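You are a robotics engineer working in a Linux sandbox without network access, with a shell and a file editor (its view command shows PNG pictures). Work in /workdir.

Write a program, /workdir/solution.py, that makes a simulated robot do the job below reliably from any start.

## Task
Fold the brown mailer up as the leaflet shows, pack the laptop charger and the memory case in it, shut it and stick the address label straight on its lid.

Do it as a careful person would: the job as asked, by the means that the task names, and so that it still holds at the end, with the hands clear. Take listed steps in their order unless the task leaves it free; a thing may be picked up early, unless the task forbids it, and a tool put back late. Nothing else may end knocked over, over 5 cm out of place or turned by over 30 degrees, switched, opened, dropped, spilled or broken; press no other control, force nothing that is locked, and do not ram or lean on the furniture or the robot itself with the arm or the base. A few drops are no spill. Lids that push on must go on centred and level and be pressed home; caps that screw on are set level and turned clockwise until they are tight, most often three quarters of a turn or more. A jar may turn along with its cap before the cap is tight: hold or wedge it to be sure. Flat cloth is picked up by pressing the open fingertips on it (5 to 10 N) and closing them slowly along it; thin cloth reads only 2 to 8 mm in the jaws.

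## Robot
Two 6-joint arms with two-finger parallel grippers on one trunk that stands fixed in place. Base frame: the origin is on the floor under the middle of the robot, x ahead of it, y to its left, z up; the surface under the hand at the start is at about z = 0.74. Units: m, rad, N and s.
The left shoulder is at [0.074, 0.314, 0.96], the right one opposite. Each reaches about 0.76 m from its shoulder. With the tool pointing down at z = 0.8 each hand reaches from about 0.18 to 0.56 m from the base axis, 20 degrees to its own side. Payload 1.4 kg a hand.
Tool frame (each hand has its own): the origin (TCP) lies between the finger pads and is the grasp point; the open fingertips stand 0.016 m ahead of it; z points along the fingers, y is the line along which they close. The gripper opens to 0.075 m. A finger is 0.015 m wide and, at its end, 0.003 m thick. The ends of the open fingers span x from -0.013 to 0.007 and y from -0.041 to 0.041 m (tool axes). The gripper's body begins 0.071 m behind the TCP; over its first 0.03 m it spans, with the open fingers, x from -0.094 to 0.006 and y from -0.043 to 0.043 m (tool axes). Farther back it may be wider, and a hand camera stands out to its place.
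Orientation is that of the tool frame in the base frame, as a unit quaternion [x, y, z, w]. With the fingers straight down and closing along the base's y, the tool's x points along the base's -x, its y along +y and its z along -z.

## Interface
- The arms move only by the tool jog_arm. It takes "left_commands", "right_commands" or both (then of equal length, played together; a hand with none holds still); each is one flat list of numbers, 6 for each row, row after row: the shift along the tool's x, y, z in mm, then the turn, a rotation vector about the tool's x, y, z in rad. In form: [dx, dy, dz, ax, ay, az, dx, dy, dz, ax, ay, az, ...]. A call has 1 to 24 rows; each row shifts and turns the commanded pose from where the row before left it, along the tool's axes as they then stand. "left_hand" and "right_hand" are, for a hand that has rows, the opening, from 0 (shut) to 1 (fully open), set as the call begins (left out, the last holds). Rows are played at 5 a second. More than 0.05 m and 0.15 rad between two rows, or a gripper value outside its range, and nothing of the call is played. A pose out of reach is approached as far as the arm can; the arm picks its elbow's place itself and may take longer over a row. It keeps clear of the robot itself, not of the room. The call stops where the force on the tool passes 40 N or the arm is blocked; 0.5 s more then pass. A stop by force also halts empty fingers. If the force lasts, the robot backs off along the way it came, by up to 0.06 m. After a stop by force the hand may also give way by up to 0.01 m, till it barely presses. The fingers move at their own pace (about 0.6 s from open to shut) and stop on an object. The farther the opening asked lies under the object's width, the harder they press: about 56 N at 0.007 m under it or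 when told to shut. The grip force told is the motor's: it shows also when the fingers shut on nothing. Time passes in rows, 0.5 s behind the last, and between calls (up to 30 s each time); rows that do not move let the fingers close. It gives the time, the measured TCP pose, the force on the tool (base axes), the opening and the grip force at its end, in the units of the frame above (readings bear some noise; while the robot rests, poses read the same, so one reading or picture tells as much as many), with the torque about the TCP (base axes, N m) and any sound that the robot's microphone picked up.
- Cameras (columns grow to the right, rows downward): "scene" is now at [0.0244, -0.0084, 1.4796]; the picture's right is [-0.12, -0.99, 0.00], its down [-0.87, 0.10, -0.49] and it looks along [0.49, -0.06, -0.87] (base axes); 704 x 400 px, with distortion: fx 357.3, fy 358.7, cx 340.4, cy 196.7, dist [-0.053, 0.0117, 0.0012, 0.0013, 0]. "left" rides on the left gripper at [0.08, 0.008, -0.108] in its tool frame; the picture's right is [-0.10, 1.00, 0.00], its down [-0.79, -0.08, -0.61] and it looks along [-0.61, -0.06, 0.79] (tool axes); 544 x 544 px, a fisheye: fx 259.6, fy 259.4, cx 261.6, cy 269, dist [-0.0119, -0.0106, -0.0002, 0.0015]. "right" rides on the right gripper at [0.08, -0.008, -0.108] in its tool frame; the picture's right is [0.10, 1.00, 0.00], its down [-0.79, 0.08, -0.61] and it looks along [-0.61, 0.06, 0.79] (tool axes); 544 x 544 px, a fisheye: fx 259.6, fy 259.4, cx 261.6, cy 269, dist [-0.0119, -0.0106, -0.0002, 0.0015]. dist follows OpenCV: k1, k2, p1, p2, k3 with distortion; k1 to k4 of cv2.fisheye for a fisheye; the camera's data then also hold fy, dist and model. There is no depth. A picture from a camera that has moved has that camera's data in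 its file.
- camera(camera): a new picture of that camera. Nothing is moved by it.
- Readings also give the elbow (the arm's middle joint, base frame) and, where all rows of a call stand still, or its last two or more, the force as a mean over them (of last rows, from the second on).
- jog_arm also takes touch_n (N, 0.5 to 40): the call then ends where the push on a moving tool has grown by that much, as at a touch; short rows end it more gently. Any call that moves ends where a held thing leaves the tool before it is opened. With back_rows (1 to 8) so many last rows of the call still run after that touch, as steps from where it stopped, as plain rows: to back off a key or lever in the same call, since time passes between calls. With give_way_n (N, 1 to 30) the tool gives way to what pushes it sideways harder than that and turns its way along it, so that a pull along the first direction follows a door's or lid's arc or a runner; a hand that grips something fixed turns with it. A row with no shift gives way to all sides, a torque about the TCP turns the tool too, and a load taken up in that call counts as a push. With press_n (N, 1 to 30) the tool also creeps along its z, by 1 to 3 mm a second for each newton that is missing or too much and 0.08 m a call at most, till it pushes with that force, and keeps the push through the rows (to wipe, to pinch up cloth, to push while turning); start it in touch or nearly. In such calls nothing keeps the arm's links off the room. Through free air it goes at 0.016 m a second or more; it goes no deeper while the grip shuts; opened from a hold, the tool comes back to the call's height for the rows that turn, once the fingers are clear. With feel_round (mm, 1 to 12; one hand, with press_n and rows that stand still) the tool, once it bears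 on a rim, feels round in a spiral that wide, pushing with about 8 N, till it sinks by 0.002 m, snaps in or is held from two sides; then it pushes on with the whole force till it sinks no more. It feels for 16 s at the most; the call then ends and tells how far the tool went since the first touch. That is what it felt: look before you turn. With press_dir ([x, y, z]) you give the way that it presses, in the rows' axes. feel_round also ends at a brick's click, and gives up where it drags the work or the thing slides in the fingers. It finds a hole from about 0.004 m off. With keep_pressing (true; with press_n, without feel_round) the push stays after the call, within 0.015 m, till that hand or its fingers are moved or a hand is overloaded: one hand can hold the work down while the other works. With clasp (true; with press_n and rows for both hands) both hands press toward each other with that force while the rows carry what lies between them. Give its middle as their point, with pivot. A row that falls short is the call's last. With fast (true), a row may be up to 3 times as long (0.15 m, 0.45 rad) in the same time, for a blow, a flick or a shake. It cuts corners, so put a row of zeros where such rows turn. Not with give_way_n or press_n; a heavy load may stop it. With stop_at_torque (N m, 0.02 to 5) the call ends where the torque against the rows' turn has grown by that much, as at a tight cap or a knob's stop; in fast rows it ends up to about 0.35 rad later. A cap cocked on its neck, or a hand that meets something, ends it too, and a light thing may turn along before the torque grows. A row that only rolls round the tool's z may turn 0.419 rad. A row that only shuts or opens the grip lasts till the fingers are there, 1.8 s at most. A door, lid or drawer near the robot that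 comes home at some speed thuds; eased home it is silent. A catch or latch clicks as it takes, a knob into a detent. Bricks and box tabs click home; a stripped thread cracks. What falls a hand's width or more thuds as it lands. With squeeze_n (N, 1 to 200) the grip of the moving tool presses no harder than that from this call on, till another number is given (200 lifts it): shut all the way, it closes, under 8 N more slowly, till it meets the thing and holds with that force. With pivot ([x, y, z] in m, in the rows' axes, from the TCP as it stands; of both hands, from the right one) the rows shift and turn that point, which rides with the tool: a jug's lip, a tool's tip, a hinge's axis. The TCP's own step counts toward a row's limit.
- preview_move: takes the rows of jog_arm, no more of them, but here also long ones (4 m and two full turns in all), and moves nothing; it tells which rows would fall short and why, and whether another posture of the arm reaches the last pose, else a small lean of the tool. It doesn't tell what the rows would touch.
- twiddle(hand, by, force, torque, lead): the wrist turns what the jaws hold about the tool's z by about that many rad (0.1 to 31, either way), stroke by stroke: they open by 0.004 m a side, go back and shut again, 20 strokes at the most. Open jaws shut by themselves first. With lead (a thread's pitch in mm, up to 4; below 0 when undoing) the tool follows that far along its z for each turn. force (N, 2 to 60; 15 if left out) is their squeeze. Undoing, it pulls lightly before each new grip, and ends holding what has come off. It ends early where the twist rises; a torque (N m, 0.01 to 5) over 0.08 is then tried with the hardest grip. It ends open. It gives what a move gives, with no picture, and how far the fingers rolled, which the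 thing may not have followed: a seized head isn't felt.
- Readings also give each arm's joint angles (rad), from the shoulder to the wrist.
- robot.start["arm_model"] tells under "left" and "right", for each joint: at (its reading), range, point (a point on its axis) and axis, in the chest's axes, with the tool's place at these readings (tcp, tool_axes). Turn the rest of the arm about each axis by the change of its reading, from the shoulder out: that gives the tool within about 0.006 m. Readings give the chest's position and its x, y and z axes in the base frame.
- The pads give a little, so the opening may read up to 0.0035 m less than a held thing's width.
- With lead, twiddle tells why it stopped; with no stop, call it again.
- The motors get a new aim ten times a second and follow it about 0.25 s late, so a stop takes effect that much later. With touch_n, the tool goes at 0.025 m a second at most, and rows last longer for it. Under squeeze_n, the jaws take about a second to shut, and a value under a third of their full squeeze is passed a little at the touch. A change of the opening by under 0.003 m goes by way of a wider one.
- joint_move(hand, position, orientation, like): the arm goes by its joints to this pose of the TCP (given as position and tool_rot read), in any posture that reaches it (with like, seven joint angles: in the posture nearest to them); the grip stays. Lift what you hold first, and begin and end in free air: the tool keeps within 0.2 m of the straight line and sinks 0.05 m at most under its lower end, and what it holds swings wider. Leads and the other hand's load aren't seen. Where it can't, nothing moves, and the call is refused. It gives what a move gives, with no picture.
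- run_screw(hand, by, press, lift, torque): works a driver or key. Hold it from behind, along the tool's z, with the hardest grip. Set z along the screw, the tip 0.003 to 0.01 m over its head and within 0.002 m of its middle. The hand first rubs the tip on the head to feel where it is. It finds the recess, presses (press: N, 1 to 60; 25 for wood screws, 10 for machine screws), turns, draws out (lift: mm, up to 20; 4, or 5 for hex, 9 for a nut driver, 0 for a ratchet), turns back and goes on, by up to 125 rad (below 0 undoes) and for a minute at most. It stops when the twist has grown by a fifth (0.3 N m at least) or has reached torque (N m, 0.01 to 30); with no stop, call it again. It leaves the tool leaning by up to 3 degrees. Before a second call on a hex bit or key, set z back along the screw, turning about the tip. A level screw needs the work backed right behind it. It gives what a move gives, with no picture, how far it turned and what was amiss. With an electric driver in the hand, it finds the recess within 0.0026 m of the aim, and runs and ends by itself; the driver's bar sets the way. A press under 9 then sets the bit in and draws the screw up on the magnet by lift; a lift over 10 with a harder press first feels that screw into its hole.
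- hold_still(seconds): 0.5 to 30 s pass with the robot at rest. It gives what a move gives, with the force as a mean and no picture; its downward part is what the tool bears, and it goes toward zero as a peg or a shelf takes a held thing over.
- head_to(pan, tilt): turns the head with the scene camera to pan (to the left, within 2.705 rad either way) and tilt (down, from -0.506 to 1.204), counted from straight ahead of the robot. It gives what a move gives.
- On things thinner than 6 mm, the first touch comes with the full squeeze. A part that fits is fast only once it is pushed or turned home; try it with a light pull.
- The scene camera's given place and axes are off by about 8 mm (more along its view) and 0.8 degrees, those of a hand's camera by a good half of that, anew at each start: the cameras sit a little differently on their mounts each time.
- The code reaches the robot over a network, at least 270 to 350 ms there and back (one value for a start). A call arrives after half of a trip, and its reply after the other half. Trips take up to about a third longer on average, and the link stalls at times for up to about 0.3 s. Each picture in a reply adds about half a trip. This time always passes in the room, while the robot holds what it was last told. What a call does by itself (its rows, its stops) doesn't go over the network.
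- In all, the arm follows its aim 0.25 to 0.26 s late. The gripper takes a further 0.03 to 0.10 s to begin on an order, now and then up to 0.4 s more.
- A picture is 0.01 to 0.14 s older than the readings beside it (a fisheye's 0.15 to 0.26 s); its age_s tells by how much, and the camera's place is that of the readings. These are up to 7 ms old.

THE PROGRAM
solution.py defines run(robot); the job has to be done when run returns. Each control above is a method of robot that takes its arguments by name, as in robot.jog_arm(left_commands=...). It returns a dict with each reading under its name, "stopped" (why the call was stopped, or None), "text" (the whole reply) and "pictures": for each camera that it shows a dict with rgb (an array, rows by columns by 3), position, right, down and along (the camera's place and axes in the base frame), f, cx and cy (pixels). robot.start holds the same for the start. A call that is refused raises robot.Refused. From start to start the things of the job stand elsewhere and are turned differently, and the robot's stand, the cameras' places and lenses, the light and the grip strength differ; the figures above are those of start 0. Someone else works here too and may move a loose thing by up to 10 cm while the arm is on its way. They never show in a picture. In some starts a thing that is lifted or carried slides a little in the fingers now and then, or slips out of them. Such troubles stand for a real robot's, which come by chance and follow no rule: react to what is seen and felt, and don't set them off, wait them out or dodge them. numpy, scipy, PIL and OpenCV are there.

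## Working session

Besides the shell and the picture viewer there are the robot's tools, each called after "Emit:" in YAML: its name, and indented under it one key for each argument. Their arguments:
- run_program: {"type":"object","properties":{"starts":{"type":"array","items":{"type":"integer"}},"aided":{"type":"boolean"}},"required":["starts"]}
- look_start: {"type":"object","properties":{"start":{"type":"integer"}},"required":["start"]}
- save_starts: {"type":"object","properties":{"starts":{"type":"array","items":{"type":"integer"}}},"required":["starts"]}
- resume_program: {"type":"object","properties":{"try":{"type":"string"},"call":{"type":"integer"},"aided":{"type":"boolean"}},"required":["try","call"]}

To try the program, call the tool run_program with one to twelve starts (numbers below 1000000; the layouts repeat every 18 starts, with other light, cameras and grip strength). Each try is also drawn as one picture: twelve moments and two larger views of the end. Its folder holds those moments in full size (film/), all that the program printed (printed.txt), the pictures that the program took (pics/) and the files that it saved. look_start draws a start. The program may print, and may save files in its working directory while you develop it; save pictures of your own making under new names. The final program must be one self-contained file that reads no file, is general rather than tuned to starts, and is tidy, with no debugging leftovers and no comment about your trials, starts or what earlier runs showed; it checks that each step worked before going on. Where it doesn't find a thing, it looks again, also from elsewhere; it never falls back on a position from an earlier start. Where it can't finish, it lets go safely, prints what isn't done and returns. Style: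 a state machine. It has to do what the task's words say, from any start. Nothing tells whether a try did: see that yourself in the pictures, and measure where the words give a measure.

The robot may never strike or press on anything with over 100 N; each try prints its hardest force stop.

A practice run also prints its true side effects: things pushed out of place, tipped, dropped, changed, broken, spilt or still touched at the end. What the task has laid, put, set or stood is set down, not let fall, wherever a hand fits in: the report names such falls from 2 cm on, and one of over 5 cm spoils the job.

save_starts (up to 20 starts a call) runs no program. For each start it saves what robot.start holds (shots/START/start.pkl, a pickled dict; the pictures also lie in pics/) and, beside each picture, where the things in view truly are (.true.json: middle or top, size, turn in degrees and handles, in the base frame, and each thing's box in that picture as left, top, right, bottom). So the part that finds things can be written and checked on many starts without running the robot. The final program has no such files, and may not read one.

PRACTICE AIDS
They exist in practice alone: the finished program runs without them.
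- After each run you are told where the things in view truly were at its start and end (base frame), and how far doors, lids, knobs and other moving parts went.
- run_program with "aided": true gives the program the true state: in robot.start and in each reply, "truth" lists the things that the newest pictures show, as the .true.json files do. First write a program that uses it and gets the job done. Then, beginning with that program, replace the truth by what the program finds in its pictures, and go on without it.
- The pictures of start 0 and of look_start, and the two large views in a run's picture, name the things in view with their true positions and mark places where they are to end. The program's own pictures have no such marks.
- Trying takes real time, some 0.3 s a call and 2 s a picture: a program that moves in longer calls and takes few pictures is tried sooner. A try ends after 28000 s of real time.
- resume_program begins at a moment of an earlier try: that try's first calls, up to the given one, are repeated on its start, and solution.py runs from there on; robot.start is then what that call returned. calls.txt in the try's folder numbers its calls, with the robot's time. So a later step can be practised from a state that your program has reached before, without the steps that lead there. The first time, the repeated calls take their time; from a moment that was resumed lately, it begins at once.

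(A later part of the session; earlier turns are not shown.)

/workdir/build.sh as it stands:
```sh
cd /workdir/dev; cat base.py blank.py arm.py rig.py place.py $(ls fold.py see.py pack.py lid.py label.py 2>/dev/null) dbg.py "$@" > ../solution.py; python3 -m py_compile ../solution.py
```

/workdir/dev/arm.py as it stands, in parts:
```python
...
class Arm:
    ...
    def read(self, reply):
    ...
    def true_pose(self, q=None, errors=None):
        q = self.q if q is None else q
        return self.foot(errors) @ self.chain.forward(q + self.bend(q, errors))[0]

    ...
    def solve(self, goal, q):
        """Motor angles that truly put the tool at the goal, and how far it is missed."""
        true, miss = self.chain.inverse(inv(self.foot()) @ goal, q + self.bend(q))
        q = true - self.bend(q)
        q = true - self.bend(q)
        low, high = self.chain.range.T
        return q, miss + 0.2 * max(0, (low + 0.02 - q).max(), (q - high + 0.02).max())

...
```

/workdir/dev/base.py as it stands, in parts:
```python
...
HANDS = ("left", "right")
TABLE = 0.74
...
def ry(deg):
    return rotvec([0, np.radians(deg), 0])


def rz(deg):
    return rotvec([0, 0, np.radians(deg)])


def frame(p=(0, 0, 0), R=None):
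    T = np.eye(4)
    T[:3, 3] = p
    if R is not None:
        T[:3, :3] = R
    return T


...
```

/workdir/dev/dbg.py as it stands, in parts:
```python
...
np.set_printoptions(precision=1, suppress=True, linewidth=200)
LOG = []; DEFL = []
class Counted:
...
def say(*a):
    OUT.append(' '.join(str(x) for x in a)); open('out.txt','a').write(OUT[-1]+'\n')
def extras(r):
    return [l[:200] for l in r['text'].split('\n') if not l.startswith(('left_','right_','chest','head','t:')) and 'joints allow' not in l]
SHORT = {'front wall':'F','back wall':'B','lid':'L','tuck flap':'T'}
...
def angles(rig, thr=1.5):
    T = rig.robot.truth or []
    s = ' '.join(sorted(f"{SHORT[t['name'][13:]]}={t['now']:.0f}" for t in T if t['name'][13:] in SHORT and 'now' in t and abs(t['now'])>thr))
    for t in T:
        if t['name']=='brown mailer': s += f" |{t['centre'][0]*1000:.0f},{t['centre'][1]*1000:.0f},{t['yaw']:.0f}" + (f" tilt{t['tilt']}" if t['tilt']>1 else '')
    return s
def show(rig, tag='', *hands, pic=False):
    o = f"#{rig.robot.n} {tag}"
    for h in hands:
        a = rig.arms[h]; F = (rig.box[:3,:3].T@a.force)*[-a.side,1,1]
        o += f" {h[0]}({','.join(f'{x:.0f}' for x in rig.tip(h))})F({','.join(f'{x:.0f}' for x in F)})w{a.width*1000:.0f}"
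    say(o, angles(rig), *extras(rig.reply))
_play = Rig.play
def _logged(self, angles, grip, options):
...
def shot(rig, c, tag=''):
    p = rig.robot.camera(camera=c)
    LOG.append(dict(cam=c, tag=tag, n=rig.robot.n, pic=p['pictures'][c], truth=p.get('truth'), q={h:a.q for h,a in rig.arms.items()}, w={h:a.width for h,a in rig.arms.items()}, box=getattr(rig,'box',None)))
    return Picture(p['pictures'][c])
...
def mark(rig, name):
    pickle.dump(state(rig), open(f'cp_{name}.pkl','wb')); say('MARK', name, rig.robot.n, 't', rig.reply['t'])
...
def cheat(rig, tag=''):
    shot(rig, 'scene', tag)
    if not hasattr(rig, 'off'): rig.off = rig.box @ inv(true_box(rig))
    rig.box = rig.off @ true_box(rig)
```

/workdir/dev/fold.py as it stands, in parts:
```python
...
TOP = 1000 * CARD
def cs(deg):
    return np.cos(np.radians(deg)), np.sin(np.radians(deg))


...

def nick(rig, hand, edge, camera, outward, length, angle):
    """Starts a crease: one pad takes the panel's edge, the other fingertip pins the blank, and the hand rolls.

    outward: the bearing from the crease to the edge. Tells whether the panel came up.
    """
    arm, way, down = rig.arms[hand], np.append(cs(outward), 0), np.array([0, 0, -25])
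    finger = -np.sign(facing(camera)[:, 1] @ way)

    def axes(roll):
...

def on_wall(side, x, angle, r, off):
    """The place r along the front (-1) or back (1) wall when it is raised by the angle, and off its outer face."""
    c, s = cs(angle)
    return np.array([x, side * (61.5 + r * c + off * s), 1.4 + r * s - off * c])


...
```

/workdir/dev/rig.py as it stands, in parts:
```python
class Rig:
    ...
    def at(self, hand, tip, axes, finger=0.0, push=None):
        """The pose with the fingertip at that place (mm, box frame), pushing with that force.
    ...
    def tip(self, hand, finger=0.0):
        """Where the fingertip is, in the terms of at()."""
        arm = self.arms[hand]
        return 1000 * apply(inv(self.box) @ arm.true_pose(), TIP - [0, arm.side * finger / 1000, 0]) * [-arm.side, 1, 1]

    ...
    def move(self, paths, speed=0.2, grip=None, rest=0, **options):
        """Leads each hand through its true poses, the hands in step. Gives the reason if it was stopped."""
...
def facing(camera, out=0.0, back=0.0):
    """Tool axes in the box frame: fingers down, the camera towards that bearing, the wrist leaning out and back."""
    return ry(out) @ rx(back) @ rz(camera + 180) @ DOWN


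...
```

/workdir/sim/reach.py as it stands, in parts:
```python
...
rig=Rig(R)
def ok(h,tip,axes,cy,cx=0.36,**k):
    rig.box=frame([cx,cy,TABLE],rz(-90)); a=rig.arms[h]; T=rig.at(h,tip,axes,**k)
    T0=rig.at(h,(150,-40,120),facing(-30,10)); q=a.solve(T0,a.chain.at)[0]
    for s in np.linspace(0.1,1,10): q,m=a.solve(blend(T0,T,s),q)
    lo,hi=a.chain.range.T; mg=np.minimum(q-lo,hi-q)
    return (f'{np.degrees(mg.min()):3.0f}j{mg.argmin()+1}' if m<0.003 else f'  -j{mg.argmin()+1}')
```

```bash
cd /workdir; cat dev/exp6.py dev/exp7.py dev/exp5.py; cat sim/harness.py; wc sim/replica.py dev/blank.py
```

```text
RESUME = '/workdir/runs/020_start16/cp_strips.pkl'
def go(rig):
    L, R = HANDS
    if not nick(rig, L, (118, 121.6), 0, 90, 60, 48): return
    cheat(rig, 'bnick'); mark(rig, 'bnick')
    raise_back(rig, L); cheat(rig, 'back'); mark(rig, 'back')
    if not nick(rig, L, (50, -124.5), 0, -90, 63, 38): return
    cheat(rig, 'fnick')
    raise_front(rig, L); rig.move({R: [stand_by(rig, R)]}); cheat(rig, 'front'); mark(rig, 'front')
RESUME = '/workdir/runs/020_start16/cp_strips.pkl'
def go(rig):
    L, R = HANDS; arm = rig.arms[L]
    hold(rig, R, (30, 40), facing(0, 20), 28)
    def pad(x, y, z, push=None, cam=0): return rig.at(L, (x, y, z), facing(cam, 0, -5), -15, push)
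    for x, y0, y1 in ((118, 129, 100), (140, 127, 95), (104, 127, 100)):
        rig.move({L: [pad(x, y0, 40), pad(x, y0, 10)]}, grip={L: 0.03})
        rig.move({L: [pad(x, y0, -2), pad(x, y0, 0, (0,0,-5))]}, speed=0.08); o = [rig.tip(L, -15)]
        for y in np.linspace(y0-8, y1-20, 5):
            rig.move({L: [pad(x, y, 0, (0,0,-5))]}, speed=0.08); o.append(np.r_[rig.tip(L, -15)[1:], (rig.box[:3,:3].T@arm.force)[1]])
        say(x, *o, angles(rig))
        p = rig.tip(L, -15); rig.move({L: [pad(x, p[1]+3, 0), pad(x, p[1]+3, 20)]})
RESUME = None
def go(rig):
    park(rig); rig.note(rig.robot.head_to(pan=0, tilt=1.0))
    t = {x['name']: x for x in rig.robot.start['truth']}['brown mailer']
    goal = frame([0.36, 0.04 if t['centre'][1] > -0.05 else -0.08, TABLE], rz(-90))
    for k in range(3):
        shot(rig, 'scene', 'flat')
        rig.box, share = see_blank(rig); D = inv(goal) @ rig.box; show(rig, f'seen {share:.2f} {D[:2,3]*1000} {np.degrees(logrot(D[:3,:3]))[2]:.1f}')
        if np.abs(D[:2,3]).max() < 0.012 and abs(logrot(D[:3,:3])[2]) < 0.06: break
        drag(rig, goal); park(rig)
    calibrate_hands(rig); show(rig); mark(rig, 'cal')
import sys, os, time, numpy as np, cv2
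sys.path[:0]=['/workdir','/workdir/sim']
os.makedirs('/tmp/dry',exist_ok=True); os.chdir('/tmp/dry')
import solution as S
from replica import Sim
np.set_printoptions(precision=1,suppress=True,linewidth=200)
PICS=[]; VIEW=[dict(az=-30,el=25,span=0.6)]
def setup(err=(0,0,0,0), cls=None, quiet=False, **k):
    k.setdefault('fr',0.5)
    sim=Sim(**k); rig=(cls or S.Rig)(sim); sim.n=0
    B=sim.boxpose(); rig.box=S.frame([B[0,3],B[1,3],0.74],B[:3,:3])@S.frame(np.array(err[:3])/1000,S.rz(err[3])); sim.B0=B; sim.quiet=quiet
    return sim,rig
def status(rig,tag='',*hands,pic=False):
    sim=rig.robot
    if sim.quiet: return
    B=S.inv(rig.box); o=f'{sim.d.time:3.0f} {tag}'
    for h in hands:
        a=rig.arms[h]; F=(B[:3,:3]@a.force)*[-a.side,1,1]
        o+=f" {h[0]}({','.join(f'{x:.0f}' for x in rig.tip(h))})F({','.join(f'{x:.0f}' for x in F)})w{a.width*1000:.0f}"
    D=S.inv(sim.B0)@sim.boxpose(); r=np.degrees(S.logrot(D[:3,:3])); A=sim.angles(); old=getattr(sim,'shown',{})
    ch={n:a for n,a in A.items() if abs(a-old.get(n,0))>2}; old.update(ch); sim.shown=old
    o+=' '+' '.join(f'{n}={a:.0f}' for n,a in ch.items())
    x=np.r_[D[:3,3]*1000,r]
    if np.abs(x-getattr(sim,'boxshown',0)).max()>1: o+=f" BOX({','.join(f'{v:.0f}' for v in x)})"; sim.boxshown=x
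    g=sim.gap()
    if 0<abs(g[0]) and g[0]<0.015: o+=f' GAP {g[0]*1000:.0f} {g[1]}'
    T={}
    for k,f in sim.touch.items():
        a,b=k.split('~'); a,b=(a,b) if ':' in a else (b,a); a=a[:2]+('f'+a[4] if a[2:4] in('f+','f-') and a[4]!='0' else 'f' if a[2:4] in ('f+','f-') else a[2:5]); T[a+'~'+b]=max(T.get(a+'~'+b,0),f)
    print(o,' '.join(f'{k}:{f:.0f}' for k,f in T.items() if f>0.3), rig.reply['text']); sim.touch={}
    if pic:
        for v in VIEW:
            im=sim.draw(B=sim.B0,**v); cv2.putText(im,tag,(4,16),0,0.5,(0,0,200),1); PICS.append(im)
S.show=status; S.say=print; S.shot=lambda *a:None; S.mark=lambda *a:None
def save(cols=4):
    if not PICS: return
    while len(PICS)%cols: PICS.append(PICS[0]*0+255)
    cv2.imwrite('/workdir/tmp/a.png',np.vstack([np.hstack(PICS[i:i+cols]) for i in range(0,len(PICS),cols)]))
  177   875 14235 sim/replica.py
  129   970  6528 dev/blank.py
  306  1845 20763 total
```

View /workdir/start0/pics/000_scene.png

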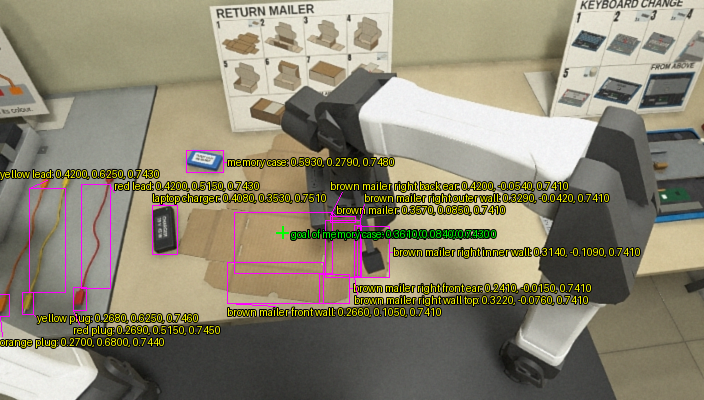

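```bash
cd /workdir; cat sim/reach.py; python3 - <<'E'
import re
s=open('dev/fold.py').read()
a=s.index('def nick('); b=s.index('def on_wall(')
new='''def nick(rig, hand, edge, camera, outward, length, lean=0):
    """Starts a crease: one fingertip pins the blank, the other pad takes the panel's edge, and the hand rolls.

    outward: the bearing from the crease to the edge, length: how far that is. Tells whether the panel came up.
    """
    arm, way = rig.arms[hand], np.append(cs(outward), 0)
    finger = np.sign(facing(camera)[:, 1] @ way)

    def pinned(span, roll, z=TOP, force=25, at=69):
        axes = rz(outward) @ ry(-roll) @ facing(camera - outward, 0, lean)
        return rig.at(hand, np.append(edge, z) - at * way, axes, -finger * span / 2, (0, 0, -force))

    rig.move({hand: [pinned(75, -2, 90, 0), pinned(75, -2, 18, 0)]}, grip={hand: 0.075})
    rig.move({hand: [pinned(75, -2, 0, 0), pinned(75, -2)]}, speed=0.1)
    show(rig, f'down {rig.tip(hand, finger * 37.3)}', hand, pic=True)
    rig.move({hand: [pinned(length + 2, -2)]}, grip={hand: (length + 1) / 1000}, speed=0.03, rest=2)
    show(rig, f"pinch {arm.squeeze} {rig.tip(hand, finger * 500 * arm.width)}", hand, pic=True)
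    rig.move({hand: [pinned(length + 2, r, at=length + 4) for r in (4, 12)]}, speed=0.06)
    show(rig, f"r12 {arm.squeeze}", hand, pic=True)
    taken = arm.squeeze > 2
    if taken:
        rig.move({hand: [pinned(length, r, at=length + 3) for r in (20, 28, 34, 40)]}, grip={hand: (length - 2.5) / 1000},
                 speed=0.06, rest=6)
        show(rig, f"roll {arm.squeeze}", hand, pic=True)
        rig.move({hand: [pinned(length, r, at=length + 3) for r in (30, 15)]}, speed=0.12)
    here = arm.true_pose()
    rig.move({hand: [here, frame([0, 0, 0.004]) @ here]}, speed=0.15)
    rig.move({hand: [frame([0, 0, z]) @ here for z in (0.006, 0.008, 0.03, 0.1)]}, grip={hand: 0.075})
    show(rig, 'nicked', hand)
    return taken


'''
open('dev/fold.py','w').write(s[:a]+new+s[b:])
s=open('dev/dbg.py').read()
s=s.replace("    say(o, angles(rig), *extras(rig.reply))","    say(o, angles(rig), *extras(rig.reply))\n    if pic and PICS: shot(rig, hands[0] if PICS=='hand' else PICS, tag)")
s=s.replace("LOG = []; DEFL = []","LOG = []; DEFL = []; PICS = None")
open('dev/dbg.py','w').write(s)
E
cat > dev/exp8.py <<'E'
RESUME = '/workdir/runs/020_start16/cp_strips.pkl'; PICS='hand'
def go(rig):
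    global PICS
    L, R = HANDS
    if not nick(rig, L, (142, 190), -90, 0, 55+3, 18): return
    PICS = None
    cheat(rig, 'wnick'); mark(rig, 'wnick')
    if not nick(rig, L, (50, -124.5), 0, -90, 63): return
    cheat(rig, 'fnick'); mark(rig, 'fnick')
E
./build.sh exp8.py; cd sim; cat > /tmp/r1.py <<'E'
import sys; sys.path[:0]=['/workdir','/workdir/sim']
from reach import *
E
sed -n 1,40p reach.py
```

```text
from harness import *
from solution import *
import pickle
st=pickle.load(open('/workdir/shots/16/start.pkl','rb'))
class R: start=st
rig=Rig(R)
def ok(h,tip,axes,cy,cx=0.36,**k):
    rig.box=frame([cx,cy,TABLE],rz(-90)); a=rig.arms[h]; T=rig.at(h,tip,axes,**k)
    T0=rig.at(h,(150,-40,120),facing(-30,10)); q=a.solve(T0,a.chain.at)[0]
    for s in np.linspace(0.1,1,10): q,m=a.solve(blend(T0,T,s),q)
    lo,hi=a.chain.range.T; mg=np.minimum(q-lo,hi-q)
    return (f'{np.degrees(mg.min()):3.0f}j{mg.argmin()+1}' if m<0.003 else f'  -j{mg.argmin()+1}')
from harness import *
from solution import *
import pickle
st=pickle.load(open('/workdir/shots/16/start.pkl','rb'))
class R: start=st
rig=Rig(R)
def ok(h,tip,axes,cy,cx=0.36,**k):
    rig.box=frame([cx,cy,TABLE],rz(-90)); a=rig.arms[h]; T=rig.at(h,tip,axes,**k)
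    T0=rig.at(h,(150,-40,120),facing(-30,10)); q=a.solve(T0,a.chain.at)[0]
    for s in np.linspace(0.1,1,10): q,m=a.solve(blend(T0,T,s),q)
    lo,hi=a.chain.range.T; mg=np.minimum(q-lo,hi-q)
    return (f'{np.degrees(mg.min()):3.0f}j{mg.argmin()+1}' if m<0.003 else f'  -j{mg.argmin()+1}')
```

```bash
cd /workdir/sim; cat > /tmp/r1.py <<'E'
import sys; sys.path[:0]=['/workdir','/workdir/sim']
from reach import *
for cx in (0.34,0.36):
  for lean in (0,10,18,28):
    print(cx,lean,[ [ok('right',(110,188,0),ry(-r)@facing(-90,0,lean),cy,cx) for r in (0,20,40)] for cy in (0.0,-0.05,-0.09)])
E
python3 /tmp/r1.py
```

```text
0.34 0 [['  -j3', '  -j4', '  -j4'], [' 14j4', '  -j4', '  -j4'], [' 20j4', '  -j4', '  -j4']]
0.34 10 [[' 36j4', '  -j4', '  -j4'], [' 42j4', ' 24j4', '  -j4'], [' 44j4', ' 32j4', '  9j4']]
0.34 18 [[' 53j4', ' 33j4', '  -j4'], [' 57j4', ' 44j4', ' 20j4'], [' 60j4', ' 50j4', ' 34j4']]
0.34 28 [[' 68j2', ' 55j4', ' 33j4'], [' 72j2', ' 60j5', ' 41j5'], [' 73j2', ' 61j5', ' 42j5']]
0.36 0 [['  -j4', '  -j4', '  -j4'], ['  -j3', '  -j4', '  -j4'], ['  -j4', '  -j4', '  -j4']]
0.36 10 [[' 29j4', '  -j4', '  -j4'], [' 36j4', ' 16j4', '  -j4'], [' 39j4', ' 25j4', '  -j4']]
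0.36 18 [[' 49j4', ' 26j4', '  -j4'], [' 53j4', ' 39j4', '  -j4'], [' 56j4', ' 46j4', ' 28j4']]
0.36 28 [[' 65j2', ' 52j4', ' 26j4'], [' 68j2', ' 60j5', ' 41j5'], [' 70j2', ' 62j5', ' 42j5']]
```

```bash
cd /workdir; sed -i 's/55+3, 18/55+3, 26/' dev/exp8.py; ./build.sh exp8.py
```

```text
(no output)
```

Emit:
resume_program:
  try: "020_start16"
  call: 62
  aided: true

```text
start 16: the program ran to its end; ended at 135 s after 9 calls; force stops 1, the hardest at 40 N; side effects: none; picture: runs/025_start16/film.png
truly, at the start (base frame, m): brown mailer middle [0.334, -0.023, 0.741], turned -93.0 degrees; laptop charger middle [0.292, 0.352, 0.751], turned -82.0 degrees; brown mailer inside top [0.338, -0.023, 0.743], turned -93.0 degrees; memory case middle [0.493, 0.331, 0.748], turned -21.0 degrees; address label middle [0.476, -0.287, 0.815], turned -76.0 degrees; new keyboard middle [0.41, -0.565, 0.751], turned 0.0 degrees; retaining cap middle [0.431, -0.696, 0.767], turned -90.0 degrees; brown mailer left inner wall middle [0.345, 0.176, 0.741], turned to 0.0 degrees (shut 90.0, open 0.0); brown mailer left front ear middle [0.249, 0.104, 0.741], turned to -0.0 degrees (shut 90.0, open 0.0); brown mailer left wall top middle [0.343, 0.142, 0.741], turned to 0.0 degrees (shut 90.0, open 0.0); brown mailer left outer wall middle [0.341, 0.107, 0.741], turned to 0.0 degrees (shut 90.0, open 0.0); label feeder middle [0.501, -0.281, 0.777], turned -76.0 degrees; steel bracket middle [0.475, -0.707, 0.765], turned -90.0 degrees; retaining cap middle [0.519, -0.696, 0.767], turned -90.0 degrees; brown mailer right inner wall middle [0.323, -0.222, 0.741], turned to 0.0 degrees (shut 90.0, open 0.0); brown mailer left back ear middle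 [0.432, 0.094, 0.741], turned to 0.0 degrees (shut 90.0, open 0.0)
truly, at the end (base frame, m): brown mailer middle [0.342, 0.012, 0.742], turned -93.0 degrees; laptop charger middle [0.292, 0.352, 0.751], turned -82.0 degrees; brown mailer inside top [0.346, 0.012, 0.743], turned -93.0 degrees; memory case middle [0.493, 0.331, 0.748], turned -21.0 degrees; address label middle [0.476, -0.287, 0.815], turned -76.0 degrees; brown mailer left lid wing middle [0.533, 0.113, 0.742], turned to 0.7 degrees (shut 90.0, open 0.0); brown mailer left back ear middle [0.44, 0.13, 0.742], turned to 0.2 degrees (shut 90.0, open 0.0); brown mailer lid middle [0.526, 0.003, 0.741], turned to 0.1 degrees (shut 90.0, open 0.0); brown mailer back wall middle [0.435, 0.007, 0.742], turned to -0.1 degrees (shut 90.0, open 0.0); brown mailer right inner wall middle [0.332, -0.186, 0.75], turned to 15.9 degrees (shut 90.0, open 0.0); brown mailer tuck flap middle [0.614, -0.002, 0.742], turned to 0.2 degrees (shut 90.0, open 0.0); brown mailer right wall top middle [0.334, -0.153, 0.742], turned to 0.3 degrees (shut 90.0, open 0.0); brown mailer right outer wall middle [0.335, -0.118, 0.742], turned to 0.0 degrees (shut 90.0, open 0.0); brown mailer left outer wall middle [0.348, 0.142, 0.742], turned to 0.0 degrees (shut 90.0, open 0.0); brown mailer right front ear middle [0.244, -0.106, 0.742], turned to 0.0 degrees (shut 90.0, open 0.0); brown mailer left wall top middle [0.35, 0.177, 0.742], turned to 0.3 degrees (shut 90.0, open 0.0)
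truly, parts that move: brown mailer left inner wall turns from 90 (shut) to 0 (open) degrees: 0 at the start, 0 to 16.4 on the way, 16.3 at the end; brown mailer left front ear turns from 90 (shut) to 0 (open) degrees: -0 at the start, -0 to -0 on the way, 0 at the end; brown mailer left wall top turns from 90 (shut) to 0 (open) degrees: 0 at the start, 0 to 0.3 on the way, 0.3 at the end; brown mailer left outer wall turns from 90 (shut) to 0 (open) degrees: 0 at the start, 0 to 0 on the way, 0 at the end; brown mailer right inner wall turns from 90 (shut) to 0 (open) degrees: 0 at the start, 0 to 16 on the way, 15.9 at the end; brown mailer left back ear turns from 90 (shut) to 0 (open) degrees: 0 at the start, 0 to 0.2 on the way, 0.2 at the end; brown mailer right wall top turns from 90 (shut) to 0 (open) degrees: 0.3 at the start, 0.3 to 0.3 on the way, 0.3 at the end; brown mailer right outer wall turns from 90 (shut) to 0 (open) degrees: -0 at the start, -0 to -0 on the way, 0 at the end
```

```bash
cd /workdir; R=$(ls -d runs/* | tail -1); cat $R/out.txt; ls $R/pics | head -30
```

```text
#64 down [147.7 188.4   1.9] l(110,189,3)F(0,-0,1)w75 li=16 ri=16 |344,15,-92 stops so far: 1, the hardest at 40 N stopped in row 3 (left hand): the force on the tool passed its limit at 40 N (the readings are from after the stop); the commanded pose is now the measured one
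#66 pinch 1.3 [137.1 183.   -4.3] l(108,183,-3)F(4,-6,28)w59 li=16 ri=16 |342,12,-93 stops so far: 1, the hardest at 40 N
#68 r12 0.1 l(106,184,5)F(4,-5,27)w59 li=16 lw=11 ri=16 |342,12,-93 stops so far: 1, the hardest at 40 N
#71 nicked l(109,186,104)F(-3,9,0)w75 ri=16 |342,12,-93 stops so far: 1, the hardest at 40 N
083_scene.json
083_scene.png
086_left.json
086_left.png
089_left.json
089_left.png
091_left.json
091_left.png
```

```bash
cd /workdir; cat tmp/mont.py; python3 - <<'E'
import cv2, numpy as np
ims=[cv2.imread(f'runs/025_start16/pics/{n}_left.png')[150:400,110:430] for n in ('086','089','091')]
cv2.imwrite('tmp/a.png',cv2.resize(np.hstack(ims),None,fx=1.6,fy=1.6,interpolation=cv2.INTER_CUBIC))
E
```

```text
import sys,cv2,numpy as np,glob,os
def mont(files,out,cols=3,scale=1.0):
    ims=[]
    for f in files:
        im=cv2.imread(f)
        im=cv2.resize(im,None,fx=scale,fy=scale,interpolation=cv2.INTER_CUBIC if scale>1 else cv2.INTER_AREA)
        cv2.putText(im,os.path.basename(f)[:-4],(5,18),0,0.6,(0,0,255),2); ims.append(im)
    H=max(i.shape[0] for i in ims);W=max(i.shape[1] for i in ims)
    rows=(len(ims)+cols-1)//cols
    M=np.zeros((rows*H,cols*W,3),np.uint8)
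    for k,i in enumerate(ims): M[k//cols*H:k//cols*H+i.shape[0],k%cols*W:k%cols*W+i.shape[1]]=i
    cv2.imwrite(out,M)
if __name__=='__main__':
    mont(sys.argv[3:],'/workdir/tmp/a.png',int(sys.argv[1]),float(sys.argv[2]))
```

View /workdir/tmp/a.png

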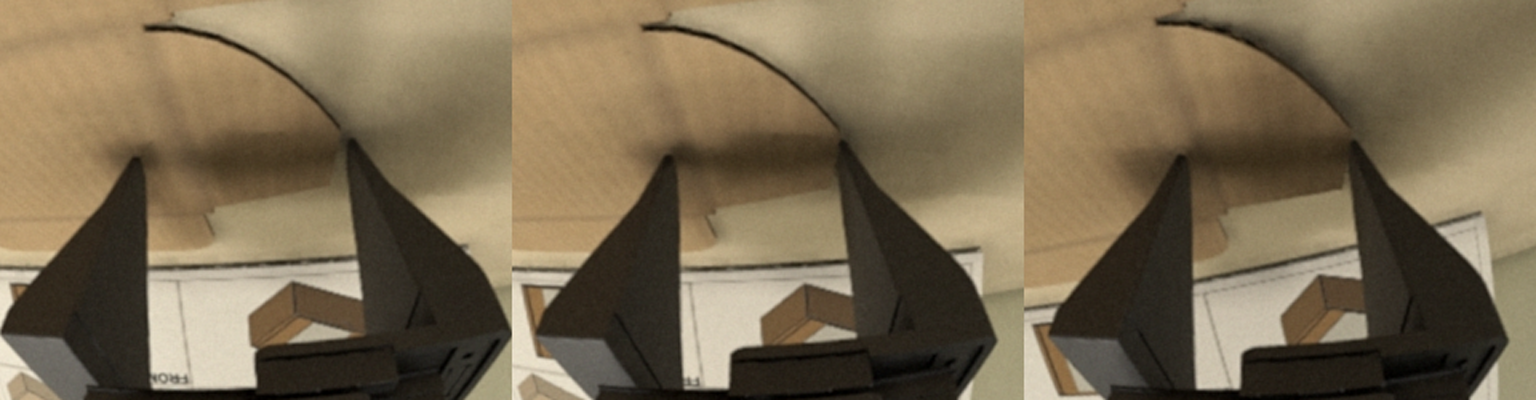

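```bash
cd /workdir; python3 - <<'E'
s=open('dev/fold.py').read()
s=s.replace("force=25, at=69","force=21, at=69").replace("taken = arm.squeeze > 2","taken = True")
open('dev/fold.py','w').write(s)
E
cat > dev/exp8.py <<'E'
RESUME = '/workdir/runs/020_start16/cp_strips.pkl'; PICS=None
def go(rig):
    L, R = HANDS
    nick(rig, L, (142, 204), -90, 0, 56, 27)
    cheat(rig, 'wnick'); mark(rig, 'wnick')
    nick(rig, L, (50, -124.5), 0, -90, 63)
    cheat(rig, 'fnick'); mark(rig, 'fnick')
E
./build.sh exp8.py
```

```text
(no output)
```

Emit:
resume_program:
  try: "020_start16"
  call: 62
  aided: true

```text
start 16: the program ran to its end; ended at 156 s after 18 calls; force stops 1, the hardest at 40 N; side effects: none; picture: runs/026_start16/film.png
truly, at the start (base frame, m): brown mailer middle [0.334, -0.023, 0.741], turned -93.0 degrees; laptop charger middle [0.292, 0.352, 0.751], turned -82.0 degrees; brown mailer inside top [0.338, -0.023, 0.743], turned -93.0 degrees; memory case middle [0.493, 0.331, 0.748], turned -21.0 degrees; address label middle [0.476, -0.287, 0.815], turned -76.0 degrees; new keyboard middle [0.41, -0.565, 0.751], turned 0.0 degrees; retaining cap middle [0.431, -0.696, 0.767], turned -90.0 degrees; brown mailer left inner wall middle [0.345, 0.176, 0.741], turned to 0.0 degrees (shut 90.0, open 0.0); brown mailer left front ear middle [0.249, 0.104, 0.741], turned to -0.0 degrees (shut 90.0, open 0.0); brown mailer left wall top middle [0.343, 0.142, 0.741], turned to 0.0 degrees (shut 90.0, open 0.0); brown mailer left outer wall middle [0.341, 0.107, 0.741], turned to 0.0 degrees (shut 90.0, open 0.0); label feeder middle [0.501, -0.281, 0.777], turned -76.0 degrees; steel bracket middle [0.475, -0.707, 0.765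], turned -90.0 degrees; retaining cap middle [0.519, -0.696, 0.767], turned -90.0 degrees; brown mailer right inner wall middle [0.323, -0.222, 0.741], turned to 0.0 degrees (shut 90.0, open 0.0); brown mailer left back ear middle [0.432, 0.094, 0.741], turned to 0.0 degrees (shut 90.0, open 0.0)
truly, at the end (base frame, m): brown mailer middle [0.345, 0.014, 0.742], turned -93.0 degrees; laptop charger middle [0.292, 0.352, 0.751], turned -82.0 degrees; brown mailer inside top [0.349, 0.014, 0.743], turned -93.0 degrees; memory case middle [0.493, 0.331, 0.748], turned -21.0 degrees; address label middle [0.476, -0.287, 0.815], turned -76.0 degrees; brown mailer front wall middle [0.252, 0.02, 0.742], turned to 1.3 degrees (shut 90.0, open 0.0); brown mailer left front ear middle [0.26, 0.142, 0.742], turned to 0.0 degrees (shut 90.0, open 0.0); brown mailer left outer wall middle [0.352, 0.144, 0.742], turned to 0.1 degrees (shut 90.0, open 0.0); brown mailer right inner wall middle [0.333, -0.183, 0.751], turned to 15.6 degrees (shut 90.0, open 0.0); brown mailer left wall top middle [0.354, 0.179, 0.742], turned to 0.3 degrees (shut 90.0, open 0.0); brown mailer right wall top middle [0.335, -0.15, 0.742], turned to 0.2 degrees (shut 90.0, open 0.0); brown mailer left inner wall middle [0.356, 0.212, 0.75], turned to 16.2 degrees (shut 90.0, open 0.0); brown mailer right front ear middle [0.246, -0.102, 0.742], turned to 0.0 degrees (shut 90.0, open 0.0); brown mailer right outer wall middle [0.337, -0.115, 0.742], turned to 0.5 degrees (shut 90.0, open 0.0); brown mailer back wall middle [0.438, 0.009, 0.742], turned to -0.1 degrees (shut 90.0, open 0.0); brown mailer left back ear middle [0.443, 0.131, 0.742], turned to 0.5 degrees (shut 90.0, open 0.0)
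truly, parts that move: brown mailer left inner wall turns from 90 (shut) to 0 (open) degrees: 0 at the start, 0 to 16.4 on the way, 16.2 at the end; brown mailer left front ear turns from 90 (shut) to 0 (open) degrees: -0 at the start, -0 to 0.1 on the way, 0 at the end; brown mailer left wall top turns from 90 (shut) to 0 (open) degrees: 0 at the start, 0 to 0.3 on the way, 0.3 at the end; brown mailer left outer wall turns from 90 (shut) to 0 (open) degrees: 0 at the start, 0 to 0.1 on the way, 0.1 at the end; brown mailer right inner wall turns from 90 (shut) to 0 (open) degrees: 0 at the start, 0 to 16 on the way, 15.6 at the end; brown mailer left back ear turns from 90 (shut) to 0 (open) degrees: 0 at the start, 0 to 0.5 on the way, 0.5 at the end; brown mailer right wall top turns from 90 (shut) to 0 (open) degrees: 0.3 at the start, 0.2 to 0.3 on the way, 0.2 at the end; brown mailer right outer wall turns from 90 (shut) to 0 (open) degrees: -0 at the start, -0.1 to 0.8 on the way, 0.5 at the end
```

```bash
cd /workdir; R=$(ls -d runs/* | tail -1); cat $R/out.txt
```

```text
#64 down [148.2 199.9  -0.5] l(111,200,1)F(1,-4,25)w75 li=16 ri=16 |344,15,-92
#65 pinch 5.5 [138.7 200.8  -0.3] l(110,201,1)F(4,-5,25)w58 li=16 ri=16 |344,15,-93
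#66 r12 3.5 l(109,202,7)F(4,-5,23)w58 li=16 lw=14 ri=16 |344,15,-93
#67 roll 1.7 l(117,179,-10)F(2,3,14)w54 lw=42 ri=16 |344,15,-93
#70 nicked l(92,239,131)F(-1,3,-1)w75 lw=16 ri=16 |346,14,-93
MARK wnick 71 t 136.5
#73 down [  50.9 -131.4    0.7] l(51,-94,2)F(0,1,-0)w75 li=16 ri=16 |346,14,-93 stops so far: 1, the hardest at 40 N stopped in row 3 (left hand): the force on the tool passed its limit at 40 N (the readings are from after the stop); the commanded pose is now the measured one
#74 pinch 0.3 [  52.  -125.5    0.8] l(52,-94,2)F(0,-4,20)w64 li=16 ri=16 |345,14,-93 stops so far: 1, the hardest at 40 N
#75 r12 0.1 l(52,-92,9)F(1,-2,16)w64 li=16 ri=16 |345,14,-93 stops so far: 1, the hardest at 40 N
#76 roll 0.0 l(51,-81,20)F(-3,2,15)w60 li=16 ri=16 |345,14,-93 stops so far: 1, the hardest at 40 N
#79 nicked l(50,-89,112)F(1,0,-2)w74 li=16 ri=16 |345,14,-93 stops so far: 1, the hardest at 40 N
MARK fnick 80 t 155.7
```

```bash
cd /workdir; python3 - <<'E'
import pickle, numpy as np
np.set_printoptions(precision=2,suppress=True,linewidth=200)
d=pickle.load(open('runs/026_start16/log.pkl','rb'))
for e in d['defl'][:9]: print(e['n'], 'aim',e['path'][-1], 'q',e['q'], 'F',e['F'])
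E
grep -n "" runs/026_start16/calls.txt | sed -n 64,72p | cut -c1-200
```

```text
63 aim [0.38 0.96 1.28 0.5  1.71 0.28] q [0.38 0.96 1.28 0.5  1.71 0.28] F [ 4.2 -1.8  0. ]
64 aim [0.38 1.13 1.36 0.5  1.69 0.28] q [0.38 0.98 1.32 0.44 1.71 0.28] F [-4.3  1.3 25.1]
65 aim [0.39 1.14 1.34 0.51 1.69 0.29] q [0.38 1.   1.27 0.48 1.71 0.29] F [-5.2  4.6 24.6]
66 aim [0.46 1.21 1.17 0.67 1.85 0.28] q [0.44 1.07 1.11 0.66 1.9  0.28] F [-4.7  4.3 22.9]
67 aim [0.6  1.63 0.38 1.23 2.17 0.35] q [0.59 1.59 0.24 1.33 2.34 0.31] F [ 2.7  1.4 14. ]
68 aim [0.48 1.23 1.12 0.72 1.88 0.29] q [0.47 1.08 1.05 0.54 1.98 0.28] F [-4.5  2.7 20.8]
69 aim [0.47 1.07 1.04 0.55 1.98 0.28] q [0.47 1.06 1.05 0.56 1.99 0.29] F [-7.3  4.9  0.5]
70 aim [0.47 0.99 0.82 0.86 1.97 0.28] q [0.47 0.96 0.86 0.84 1.98 0.28] F [ 2.8 -1.  -1.3]
72 aim [ 0.95  0.55  2.    0.62  1.61 -0.72] q [ 0.95  0.55  2.    0.63  1.61 -0.71] F [-0.9  0.5  1.9]
64:64 123.7 s jog_arm
65:65 125.3 s jog_arm
66:66 127.0 s jog_arm
67:67 130.7 s jog_arm
68:68 132.4 s jog_arm
69:69 134.7 s jog_arm
70:70 136.5 s jog_arm
71:71 136.9 s camera
72:72 141.5 s jog_arm
```

```bash
cd /workdir/sim; cat >> reach.py <<'E'
def qs(h,tip,axes,cy,cx=0.35,**k):
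    rig.box=frame([cx,cy,TABLE],rz(-90)); a=rig.arms[h]; a.aimed=a.solve(rig.at(h,tip,axes),a.solve(rig.at(h,(150,-40,120),facing(-30,10)),a.chain.at)[0])[0]
    q,m=a.solve(rig.at(h,tip,axes,**k),a.aimed); return np.round(q,2),round(m,3)
E
cat > /tmp/r1.py <<'E'
import sys; sys.path[:0]=['/workdir','/workdir/sim']
from reach import *
np.set_printoptions(precision=2)
for cy in (0.0,-0.05):
  for lean in (27,35,42):
    print(cy,lean,[qs('right',(84,200,0),ry(-r)@facing(-90,0,lean),cy,finger=29,push=(0,0,-18)) for r in (0,30,38)])
E
python3 /tmp/r1.py
```

```text
0.0 27 [(array([0.4 , 1.06, 1.45, 0.42, 1.72, 0.36]), 0.0), (array([0.56, 1.36, 0.86, 0.91, 2.08, 0.41]), 0.0), (array([0.6 , 1.59, 0.42, 1.19, 2.18, 0.45]), 0.0)]
0.0 35 [(array([0.42, 0.98, 1.66, 0.17, 1.77, 0.35]), 0.0), (array([0.58, 1.19, 1.23, 0.56, 2.13, 0.32]), 0.0), (array([0.62, 1.29, 1.06, 0.7 , 2.22, 0.33]), 0.0)]
0.0 42 [(array([ 0.44,  0.94,  1.82, -0.05,  1.81,  0.33]), 0.0), (array([0.6 , 1.11, 1.47, 0.29, 2.16, 0.24]), 0.0), (array([0.63, 1.18, 1.34, 0.38, 2.25, 0.22]), 0.0)]
-0.05 27 [(array([0.3 , 0.99, 1.57, 0.34, 1.69, 0.27]), 0.0), (array([0.48, 1.19, 1.18, 0.69, 2.07, 0.31]), 0.0), (array([0.52, 1.29, 1.02, 0.81, 2.16, 0.33]), 0.0)]
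-0.05 35 [(array([0.31, 0.92, 1.78, 0.09, 1.72, 0.26]), 0.0), (array([0.5 , 1.08, 1.47, 0.38, 2.1 , 0.22]), 0.0), (array([0.54, 1.15, 1.35, 0.47, 2.2 , 0.22]), 0.0)]
-0.05 42 [(array([ 0.33,  0.89,  1.93, -0.12,  1.75,  0.25]), 0.0), (array([0.51, 1.01, 1.67, 0.11, 2.13, 0.13]), 0.0), (array([0.55, 1.07, 1.58, 0.17, 2.22, 0.1 ]), 0.0)]
```

```bash
cd /workdir; python3 - <<'E'
s=open('dev/fold.py').read()
a=s.index('def nick('); b=s.index('def on_wall(')
new='''def nick(rig, hand, edge, camera, outward, length, lean=0):
    """Starts a crease: one fingertip pins the blank, the other pad takes the panel's edge, and the hand rolls.

    outward: the bearing from the crease to the edge, length: how far that is.
    """
    arm, way, edge = rig.arms[hand], np.append(cs(outward), 0), np.append(edge, 0)
    finger = np.sign(facing(camera)[:, 1] @ way)

    def axes(roll):
        return rz(outward) @ ry(-roll) @ facing(camera - outward, 0, lean)

    def by_pad(span, roll, gap=0.0, z=0, force=20):
        return rig.at(hand, edge + gap * way + [0, 0, z], axes(roll), finger * span / 2, (0, 0, -force))

    def by_pin(roll):
        return rig.at(hand, edge - length * way + [0, 0, TOP], axes(roll), -finger * length / 2, (0, 0, -21))

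    rig.move({hand: [by_pad(75, -2, 6, z, 0) for z in (90, 18, 9, 5, 2, 0, -2)]}, grip={hand: 0.075})
    rig.move({hand: [by_pad(75, -2, 6)]}, speed=0.12)
    show(rig, f'down {rig.tip(hand, finger * 37.3)}', hand, pic=True)
    rig.move({hand: [by_pad(52, -2, -5)] * 3 + [by_pad(52, -8, -3, force=15)]}, grip={hand: 0.052}, speed=0.06)
    edge += ((rig.tip(hand, finger * 500 * arm.width) - edge) @ way) * way
    show(rig, f"felt {arm.squeeze} {edge}", hand, pic=True)
    rig.move({hand: [by_pad(75, -8, -2, force=15)] * 3 + [by_pad(75, -2)]}, grip={hand: 0.075}, speed=0.06)
    show(rig, f'open {rig.tip(hand, finger * 37.3)}', hand, pic=True)
    rig.move({hand: [by_pin(-2)] * 2 + [by_pin(4), by_pin(12)]}, grip={hand: (length + 1) / 1000}, speed=0.06)
    show(rig, f"r12 {arm.squeeze}", hand, pic=True)
    rig.move({hand: [by_pin(r) for r in (20, 28, 34, 39)] + [by_pin(39)] * 4}, grip={hand: (length - 2.5) / 1000}, speed=0.06)
    show(rig, f"roll {arm.squeeze}", hand, pic=True)
    rig.move({hand: [by_pin(r) for r in (30, 15)]}, speed=0.12)
    here = arm.true_pose()
    rig.move({hand: [here, frame([0, 0, 0.004]) @ here]}, speed=0.15)
    rig.move({hand: [frame([0, 0, z]) @ here for z in (0.006, 0.008, 0.03, 0.1)]}, grip={hand: 0.075})
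    show(rig, 'nicked', hand)


'''
new=new.replace("np.append(edge, 0)\n","np.append(edge, 0.0)\n")
open('dev/fold.py','w').write(s[:a]+new+s[b:])
s=open('dev/dbg.py').read()
s=s.replace("and 'joints allow' not in l]","and 'joints allow' not in l and not l.startswith('stops so far')]")
open('dev/dbg.py','w').write(s)
E
sed -i 's/(142, 204), -90, 0, 56, 27/(142, 202), -90, 0, 56, 34/' dev/exp8.py
./build.sh exp8.py
```

```text
(no output)
```

Emit:
resume_program:
  try: "020_start16"
  call: 62
  aided: true

```text
start 16: the program ran to its end; ended at 161 s after 20 calls; force stops 0; side effects: none; picture: runs/027_start16/film.png
truly, at the start (base frame, m): brown mailer middle [0.334, -0.023, 0.741], turned -93.0 degrees; laptop charger middle [0.292, 0.352, 0.751], turned -82.0 degrees; brown mailer inside top [0.338, -0.023, 0.743], turned -93.0 degrees; memory case middle [0.493, 0.331, 0.748], turned -21.0 degrees; address label middle [0.476, -0.287, 0.815], turned -76.0 degrees; new keyboard middle [0.41, -0.565, 0.751], turned 0.0 degrees; retaining cap middle [0.431, -0.696, 0.767], turned -90.0 degrees; brown mailer left inner wall middle [0.345, 0.176, 0.741], turned to 0.0 degrees (shut 90.0, open 0.0); brown mailer left front ear middle [0.249, 0.104, 0.741], turned to -0.0 degrees (shut 90.0, open 0.0); brown mailer left wall top middle [0.343, 0.142, 0.741], turned to 0.0 degrees (shut 90.0, open 0.0); brown mailer left outer wall middle [0.341, 0.107, 0.741], turned to 0.0 degrees (shut 90.0, open 0.0); label feeder middle [0.501, -0.281, 0.777], turned -76.0 degrees; steel bracket middle [0.475, -0.707, 0.765], turned -90.0 degrees; retaining cap middle [0.519, -0.696, 0.767], turned -90.0 degrees; brown mailer right inner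 wall middle [0.323, -0.222, 0.741], turned to 0.0 degrees (shut 90.0, open 0.0); brown mailer left back ear middle [0.432, 0.094, 0.741], turned to 0.0 degrees (shut 90.0, open 0.0)
truly, at the end (base frame, m): brown mailer middle [0.347, 0.01, 0.742], turned -95.0 degrees; laptop charger middle [0.292, 0.352, 0.751], turned -82.0 degrees; brown mailer inside top [0.351, 0.01, 0.743], turned -95.0 degrees; memory case middle [0.493, 0.331, 0.748], turned -21.0 degrees; address label middle [0.476, -0.287, 0.815], turned -76.0 degrees; brown mailer front wall middle [0.254, 0.018, 0.742], turned to 0.1 degrees (shut 90.0, open 0.0); brown mailer left front ear middle [0.265, 0.14, 0.742], turned to 0.6 degrees (shut 90.0, open 0.0); brown mailer left outer wall middle [0.357, 0.14, 0.742], turned to 0.6 degrees (shut 90.0, open 0.0); brown mailer right inner wall middle [0.331, -0.187, 0.75], turned to 15.2 degrees (shut 90.0, open 0.0); brown mailer left wall top middle [0.36, 0.175, 0.742], turned to 0.1 degrees (shut 90.0, open 0.0); brown mailer right wall top middle [0.333, -0.154, 0.742], turned to 0.1 degrees (shut 90.0, open 0.0); brown mailer left inner wall middle [0.362, 0.208, 0.751], turned to 15.5 degrees (shut 90.0, open 0.0); brown mailer right front ear middle [0.245, -0.104, 0.742], turned to 0.2 degrees (shut 90.0, open 0.0); brown mailer right outer wall middle [0.336, -0.119, 0.742], turned to 0.2 degrees (shut 90.0, open 0.0); brown mailer back wall middle [0.439, 0.003, 0.742], turned to 0.0 degrees (shut 90.0, open 0.0); brown mailer left back ear middle [0.448, 0.125, 0.742], turned to 0.6 degrees (shut 90.0, open 0.0)
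truly, parts that move: brown mailer left inner wall turns from 90 (shut) to 0 (open) degrees: 0 at the start, 0 to 16.4 on the way, 15.5 at the end; brown mailer left front ear turns from 90 (shut) to 0 (open) degrees: -0 at the start, -0 to 0.6 on the way, 0.6 at the end; brown mailer left wall top turns from 90 (shut) to 0 (open) degrees: 0 at the start, 0 to 0.3 on the way, 0.1 at the end; brown mailer left outer wall turns from 90 (shut) to 0 (open) degrees: 0 at the start, 0 to 0.8 on the way, 0.6 at the end; brown mailer right inner wall turns from 90 (shut) to 0 (open) degrees: 0 at the start, 0 to 16 on the way, 15.2 at the end; brown mailer left back ear turns from 90 (shut) to 0 (open) degrees: 0 at the start, 0 to 0.7 on the way, 0.6 at the end; brown mailer right wall top turns from 90 (shut) to 0 (open) degrees: 0.3 at the start, 0.1 to 0.3 on the way, 0.1 at the end; brown mailer right outer wall turns from 90 (shut) to 0 (open) degrees: -0 at the start, -0 to 0.3 on the way, 0.2 at the end
```

```bash
cd /workdir; R=$(ls -d runs/* | tail -1); cat $R/out.txt
```

```text
#64 down [147.8 197.7  -0.1] l(111,198,1)F(2,-6,25)w75 li=16 ri=16 |344,15,-92
#65 felt 0.1 [139.6 202.    0. ] l(114,201,3)F(1,-8,19)w52 li=16 ri=16 |343,14,-93
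#66 open [137.2 199.8   0.1] l(100,199,1)F(2,-6,25)w74 ri=16 |343,14,-93
#67 r12 0.0 l(102,201,7)F(4,-6,24)w56 li=16 lw=11 ri=16 |343,12,-94
#68 roll 0.1 l(96,202,18)F(0,-1,22)w53 lw=40 ri=16 |343,12,-94
#71 nicked l(106,200,107)F(2,-4,-1)w75 lw=15 ri=16 |343,11,-94
MARK wnick 72 t 138.9
#74 down [  47.7 -132.5    0.2] l(48,-95,1)F(-1,0,17)w75 li=16 ri=16 |343,11,-94
#75 felt 0.1 [  50.  -124.4    0. ] l(47,-99,3)F(-2,3,13)w52 li=16 ri=15 |345,11,-95
#76 open [  48.1 -123.8    0.7] l(48,-87,1)F(-0,-4,18)w74 li=16 ri=15 |345,11,-95
#77 r12 0.1 l(47,-86,9)F(-1,-2,19)w63 li=16 ri=15 |347,10,-95
#78 roll 0.1 l(48,-77,21)F(-2,3,16)w60 li=16 ri=15 |347,10,-95
#81 nicked l(49,-81,107)F(-1,3,-2)w75 li=16 ri=15 |347,10,-95
MARK fnick 82 t 160.1
```

```bash
cd /workdir; cat > dev/exp8.py <<'E'
RESUME = '/workdir/runs/027_start16/cp_wnick.pkl'; PICS='hand'
def go(rig):
    L, R = HANDS
    nick(rig, L, (50, -124.5), 0, -90, 63)
E
sed -i 's|    rig.move({hand: \[by_pin(-2)\] \* 2 + \[by_pin(4), by_pin(12)\]}, grip={hand: (length + 1) / 1000}, speed=0.06)|    rig.move({hand: [by_pin(-2)] * 2}, grip={hand: (length + 1) / 1000}, speed=0.06)\n    show(rig, f"pinch {arm.squeeze}", hand, pic=True)\n    rig.move({hand: [by_pin(4), by_pin(12)]}, speed=0.06)|' dev/fold.py
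./build.sh exp8.py
```

```text
(no output)
```

Emit:
resume_program:
  try: "027_start16"
  call: 72
  aided: true

```text
start 16: the program ran to its end; ended at 164 s after 16 calls; force stops 0; side effects: none; picture: runs/028_start16/film.png
truly, at the start (base frame, m): brown mailer middle [0.334, -0.023, 0.741], turned -93.0 degrees; laptop charger middle [0.292, 0.352, 0.751], turned -82.0 degrees; brown mailer inside top [0.338, -0.023, 0.743], turned -93.0 degrees; memory case middle [0.493, 0.331, 0.748], turned -21.0 degrees; address label middle [0.476, -0.287, 0.815], turned -76.0 degrees; new keyboard middle [0.41, -0.565, 0.751], turned 0.0 degrees; retaining cap middle [0.431, -0.696, 0.767], turned -90.0 degrees; brown mailer left inner wall middle [0.345, 0.176, 0.741], turned to 0.0 degrees (shut 90.0, open 0.0); brown mailer left front ear middle [0.249, 0.104, 0.741], turned to -0.0 degrees (shut 90.0, open 0.0); brown mailer left wall top middle [0.343, 0.142, 0.741], turned to 0.0 degrees (shut 90.0, open 0.0); brown mailer left outer wall middle [0.341, 0.107, 0.741], turned to 0.0 degrees (shut 90.0, open 0.0); label feeder middle [0.501, -0.281, 0.777], turned -76.0 degrees; steel bracket middle [0.475, -0.707, 0.765], turned -90.0 degrees; retaining cap middle [0.519, -0.696, 0.767], turned -90.0 degrees; brown mailer right inner wall middle [0.323, -0.222, 0.741], turned to 0.0 degrees (shut 90.0, open 0.0); brown mailer left back ear middle [0.432, 0.094, 0.741], turned to 0.0 degrees (shut 90.0, open 0.0)
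truly, at the end (base frame, m): brown mailer middle [0.348, 0.01, 0.742], turned -95.0 degrees; laptop charger middle [0.292, 0.352, 0.751], turned -82.0 degrees; brown mailer inside top [0.352, 0.01, 0.743], turned -95.0 degrees; memory case middle [0.493, 0.331, 0.748], turned -21.0 degrees; address label middle [0.476, -0.287, 0.815], turned -76.0 degrees; brown mailer front wall middle [0.256, 0.018, 0.742], turned to 0.1 degrees (shut 90.0, open 0.0); brown mailer left front ear middle [0.266, 0.14, 0.742], turned to 0.7 degrees (shut 90.0, open 0.0); brown mailer left outer wall middle [0.358, 0.14, 0.742], turned to 0.6 degrees (shut 90.0, open 0.0); brown mailer right inner wall middle [0.332, -0.187, 0.75], turned to 15.3 degrees (shut 90.0, open 0.0); brown mailer left wall top middle [0.361, 0.175, 0.742], turned to 0.1 degrees (shut 90.0, open 0.0); brown mailer right wall top middle [0.335, -0.154, 0.742], turned to 0.1 degrees (shut 90.0, open 0.0); brown mailer left inner wall middle [0.364, 0.208, 0.751], turned to 15.5 degrees (shut 90.0, open 0.0); brown mailer right front ear middle [0.247, -0.104, 0.742], turned to 0.3 degrees (shut 90.0, open 0.0); brown mailer right outer wall middle [0.338, -0.119, 0.742], turned to 0.2 degrees (shut 90.0, open 0.0); brown mailer back wall middle [0.441, 0.003, 0.742], turned to -0.1 degrees (shut 90.0, open 0.0); brown mailer left back ear middle [0.449, 0.125, 0.742], turned to 0.6 degrees (shut 90.0, open 0.0)
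truly, parts that move: brown mailer left inner wall turns from 90 (shut) to 0 (open) degrees: 0 at the start, 0 to 16.4 on the way, 15.5 at the end; brown mailer left front ear turns from 90 (shut) to 0 (open) degrees: -0 at the start, -0 to 0.7 on the way, 0.7 at the end; brown mailer left wall top turns from 90 (shut) to 0 (open) degrees: 0 at the start, 0 to 0.3 on the way, 0.1 at the end; brown mailer left outer wall turns from 90 (shut) to 0 (open) degrees: 0 at the start, 0 to 0.7 on the way, 0.6 at the end; brown mailer right inner wall turns from 90 (shut) to 0 (open) degrees: 0 at the start, 0 to 16 on the way, 15.3 at the end; brown mailer left back ear turns from 90 (shut) to 0 (open) degrees: 0 at the start, 0 to 0.6 on the way, 0.6 at the end; brown mailer right wall top turns from 90 (shut) to 0 (open) degrees: 0.3 at the start, 0.1 to 0.3 on the way, 0.1 at the end; brown mailer right outer wall turns from 90 (shut) to 0 (open) degrees: -0 at the start, -0 to 0.4 on the way, 0.2 at the end
```

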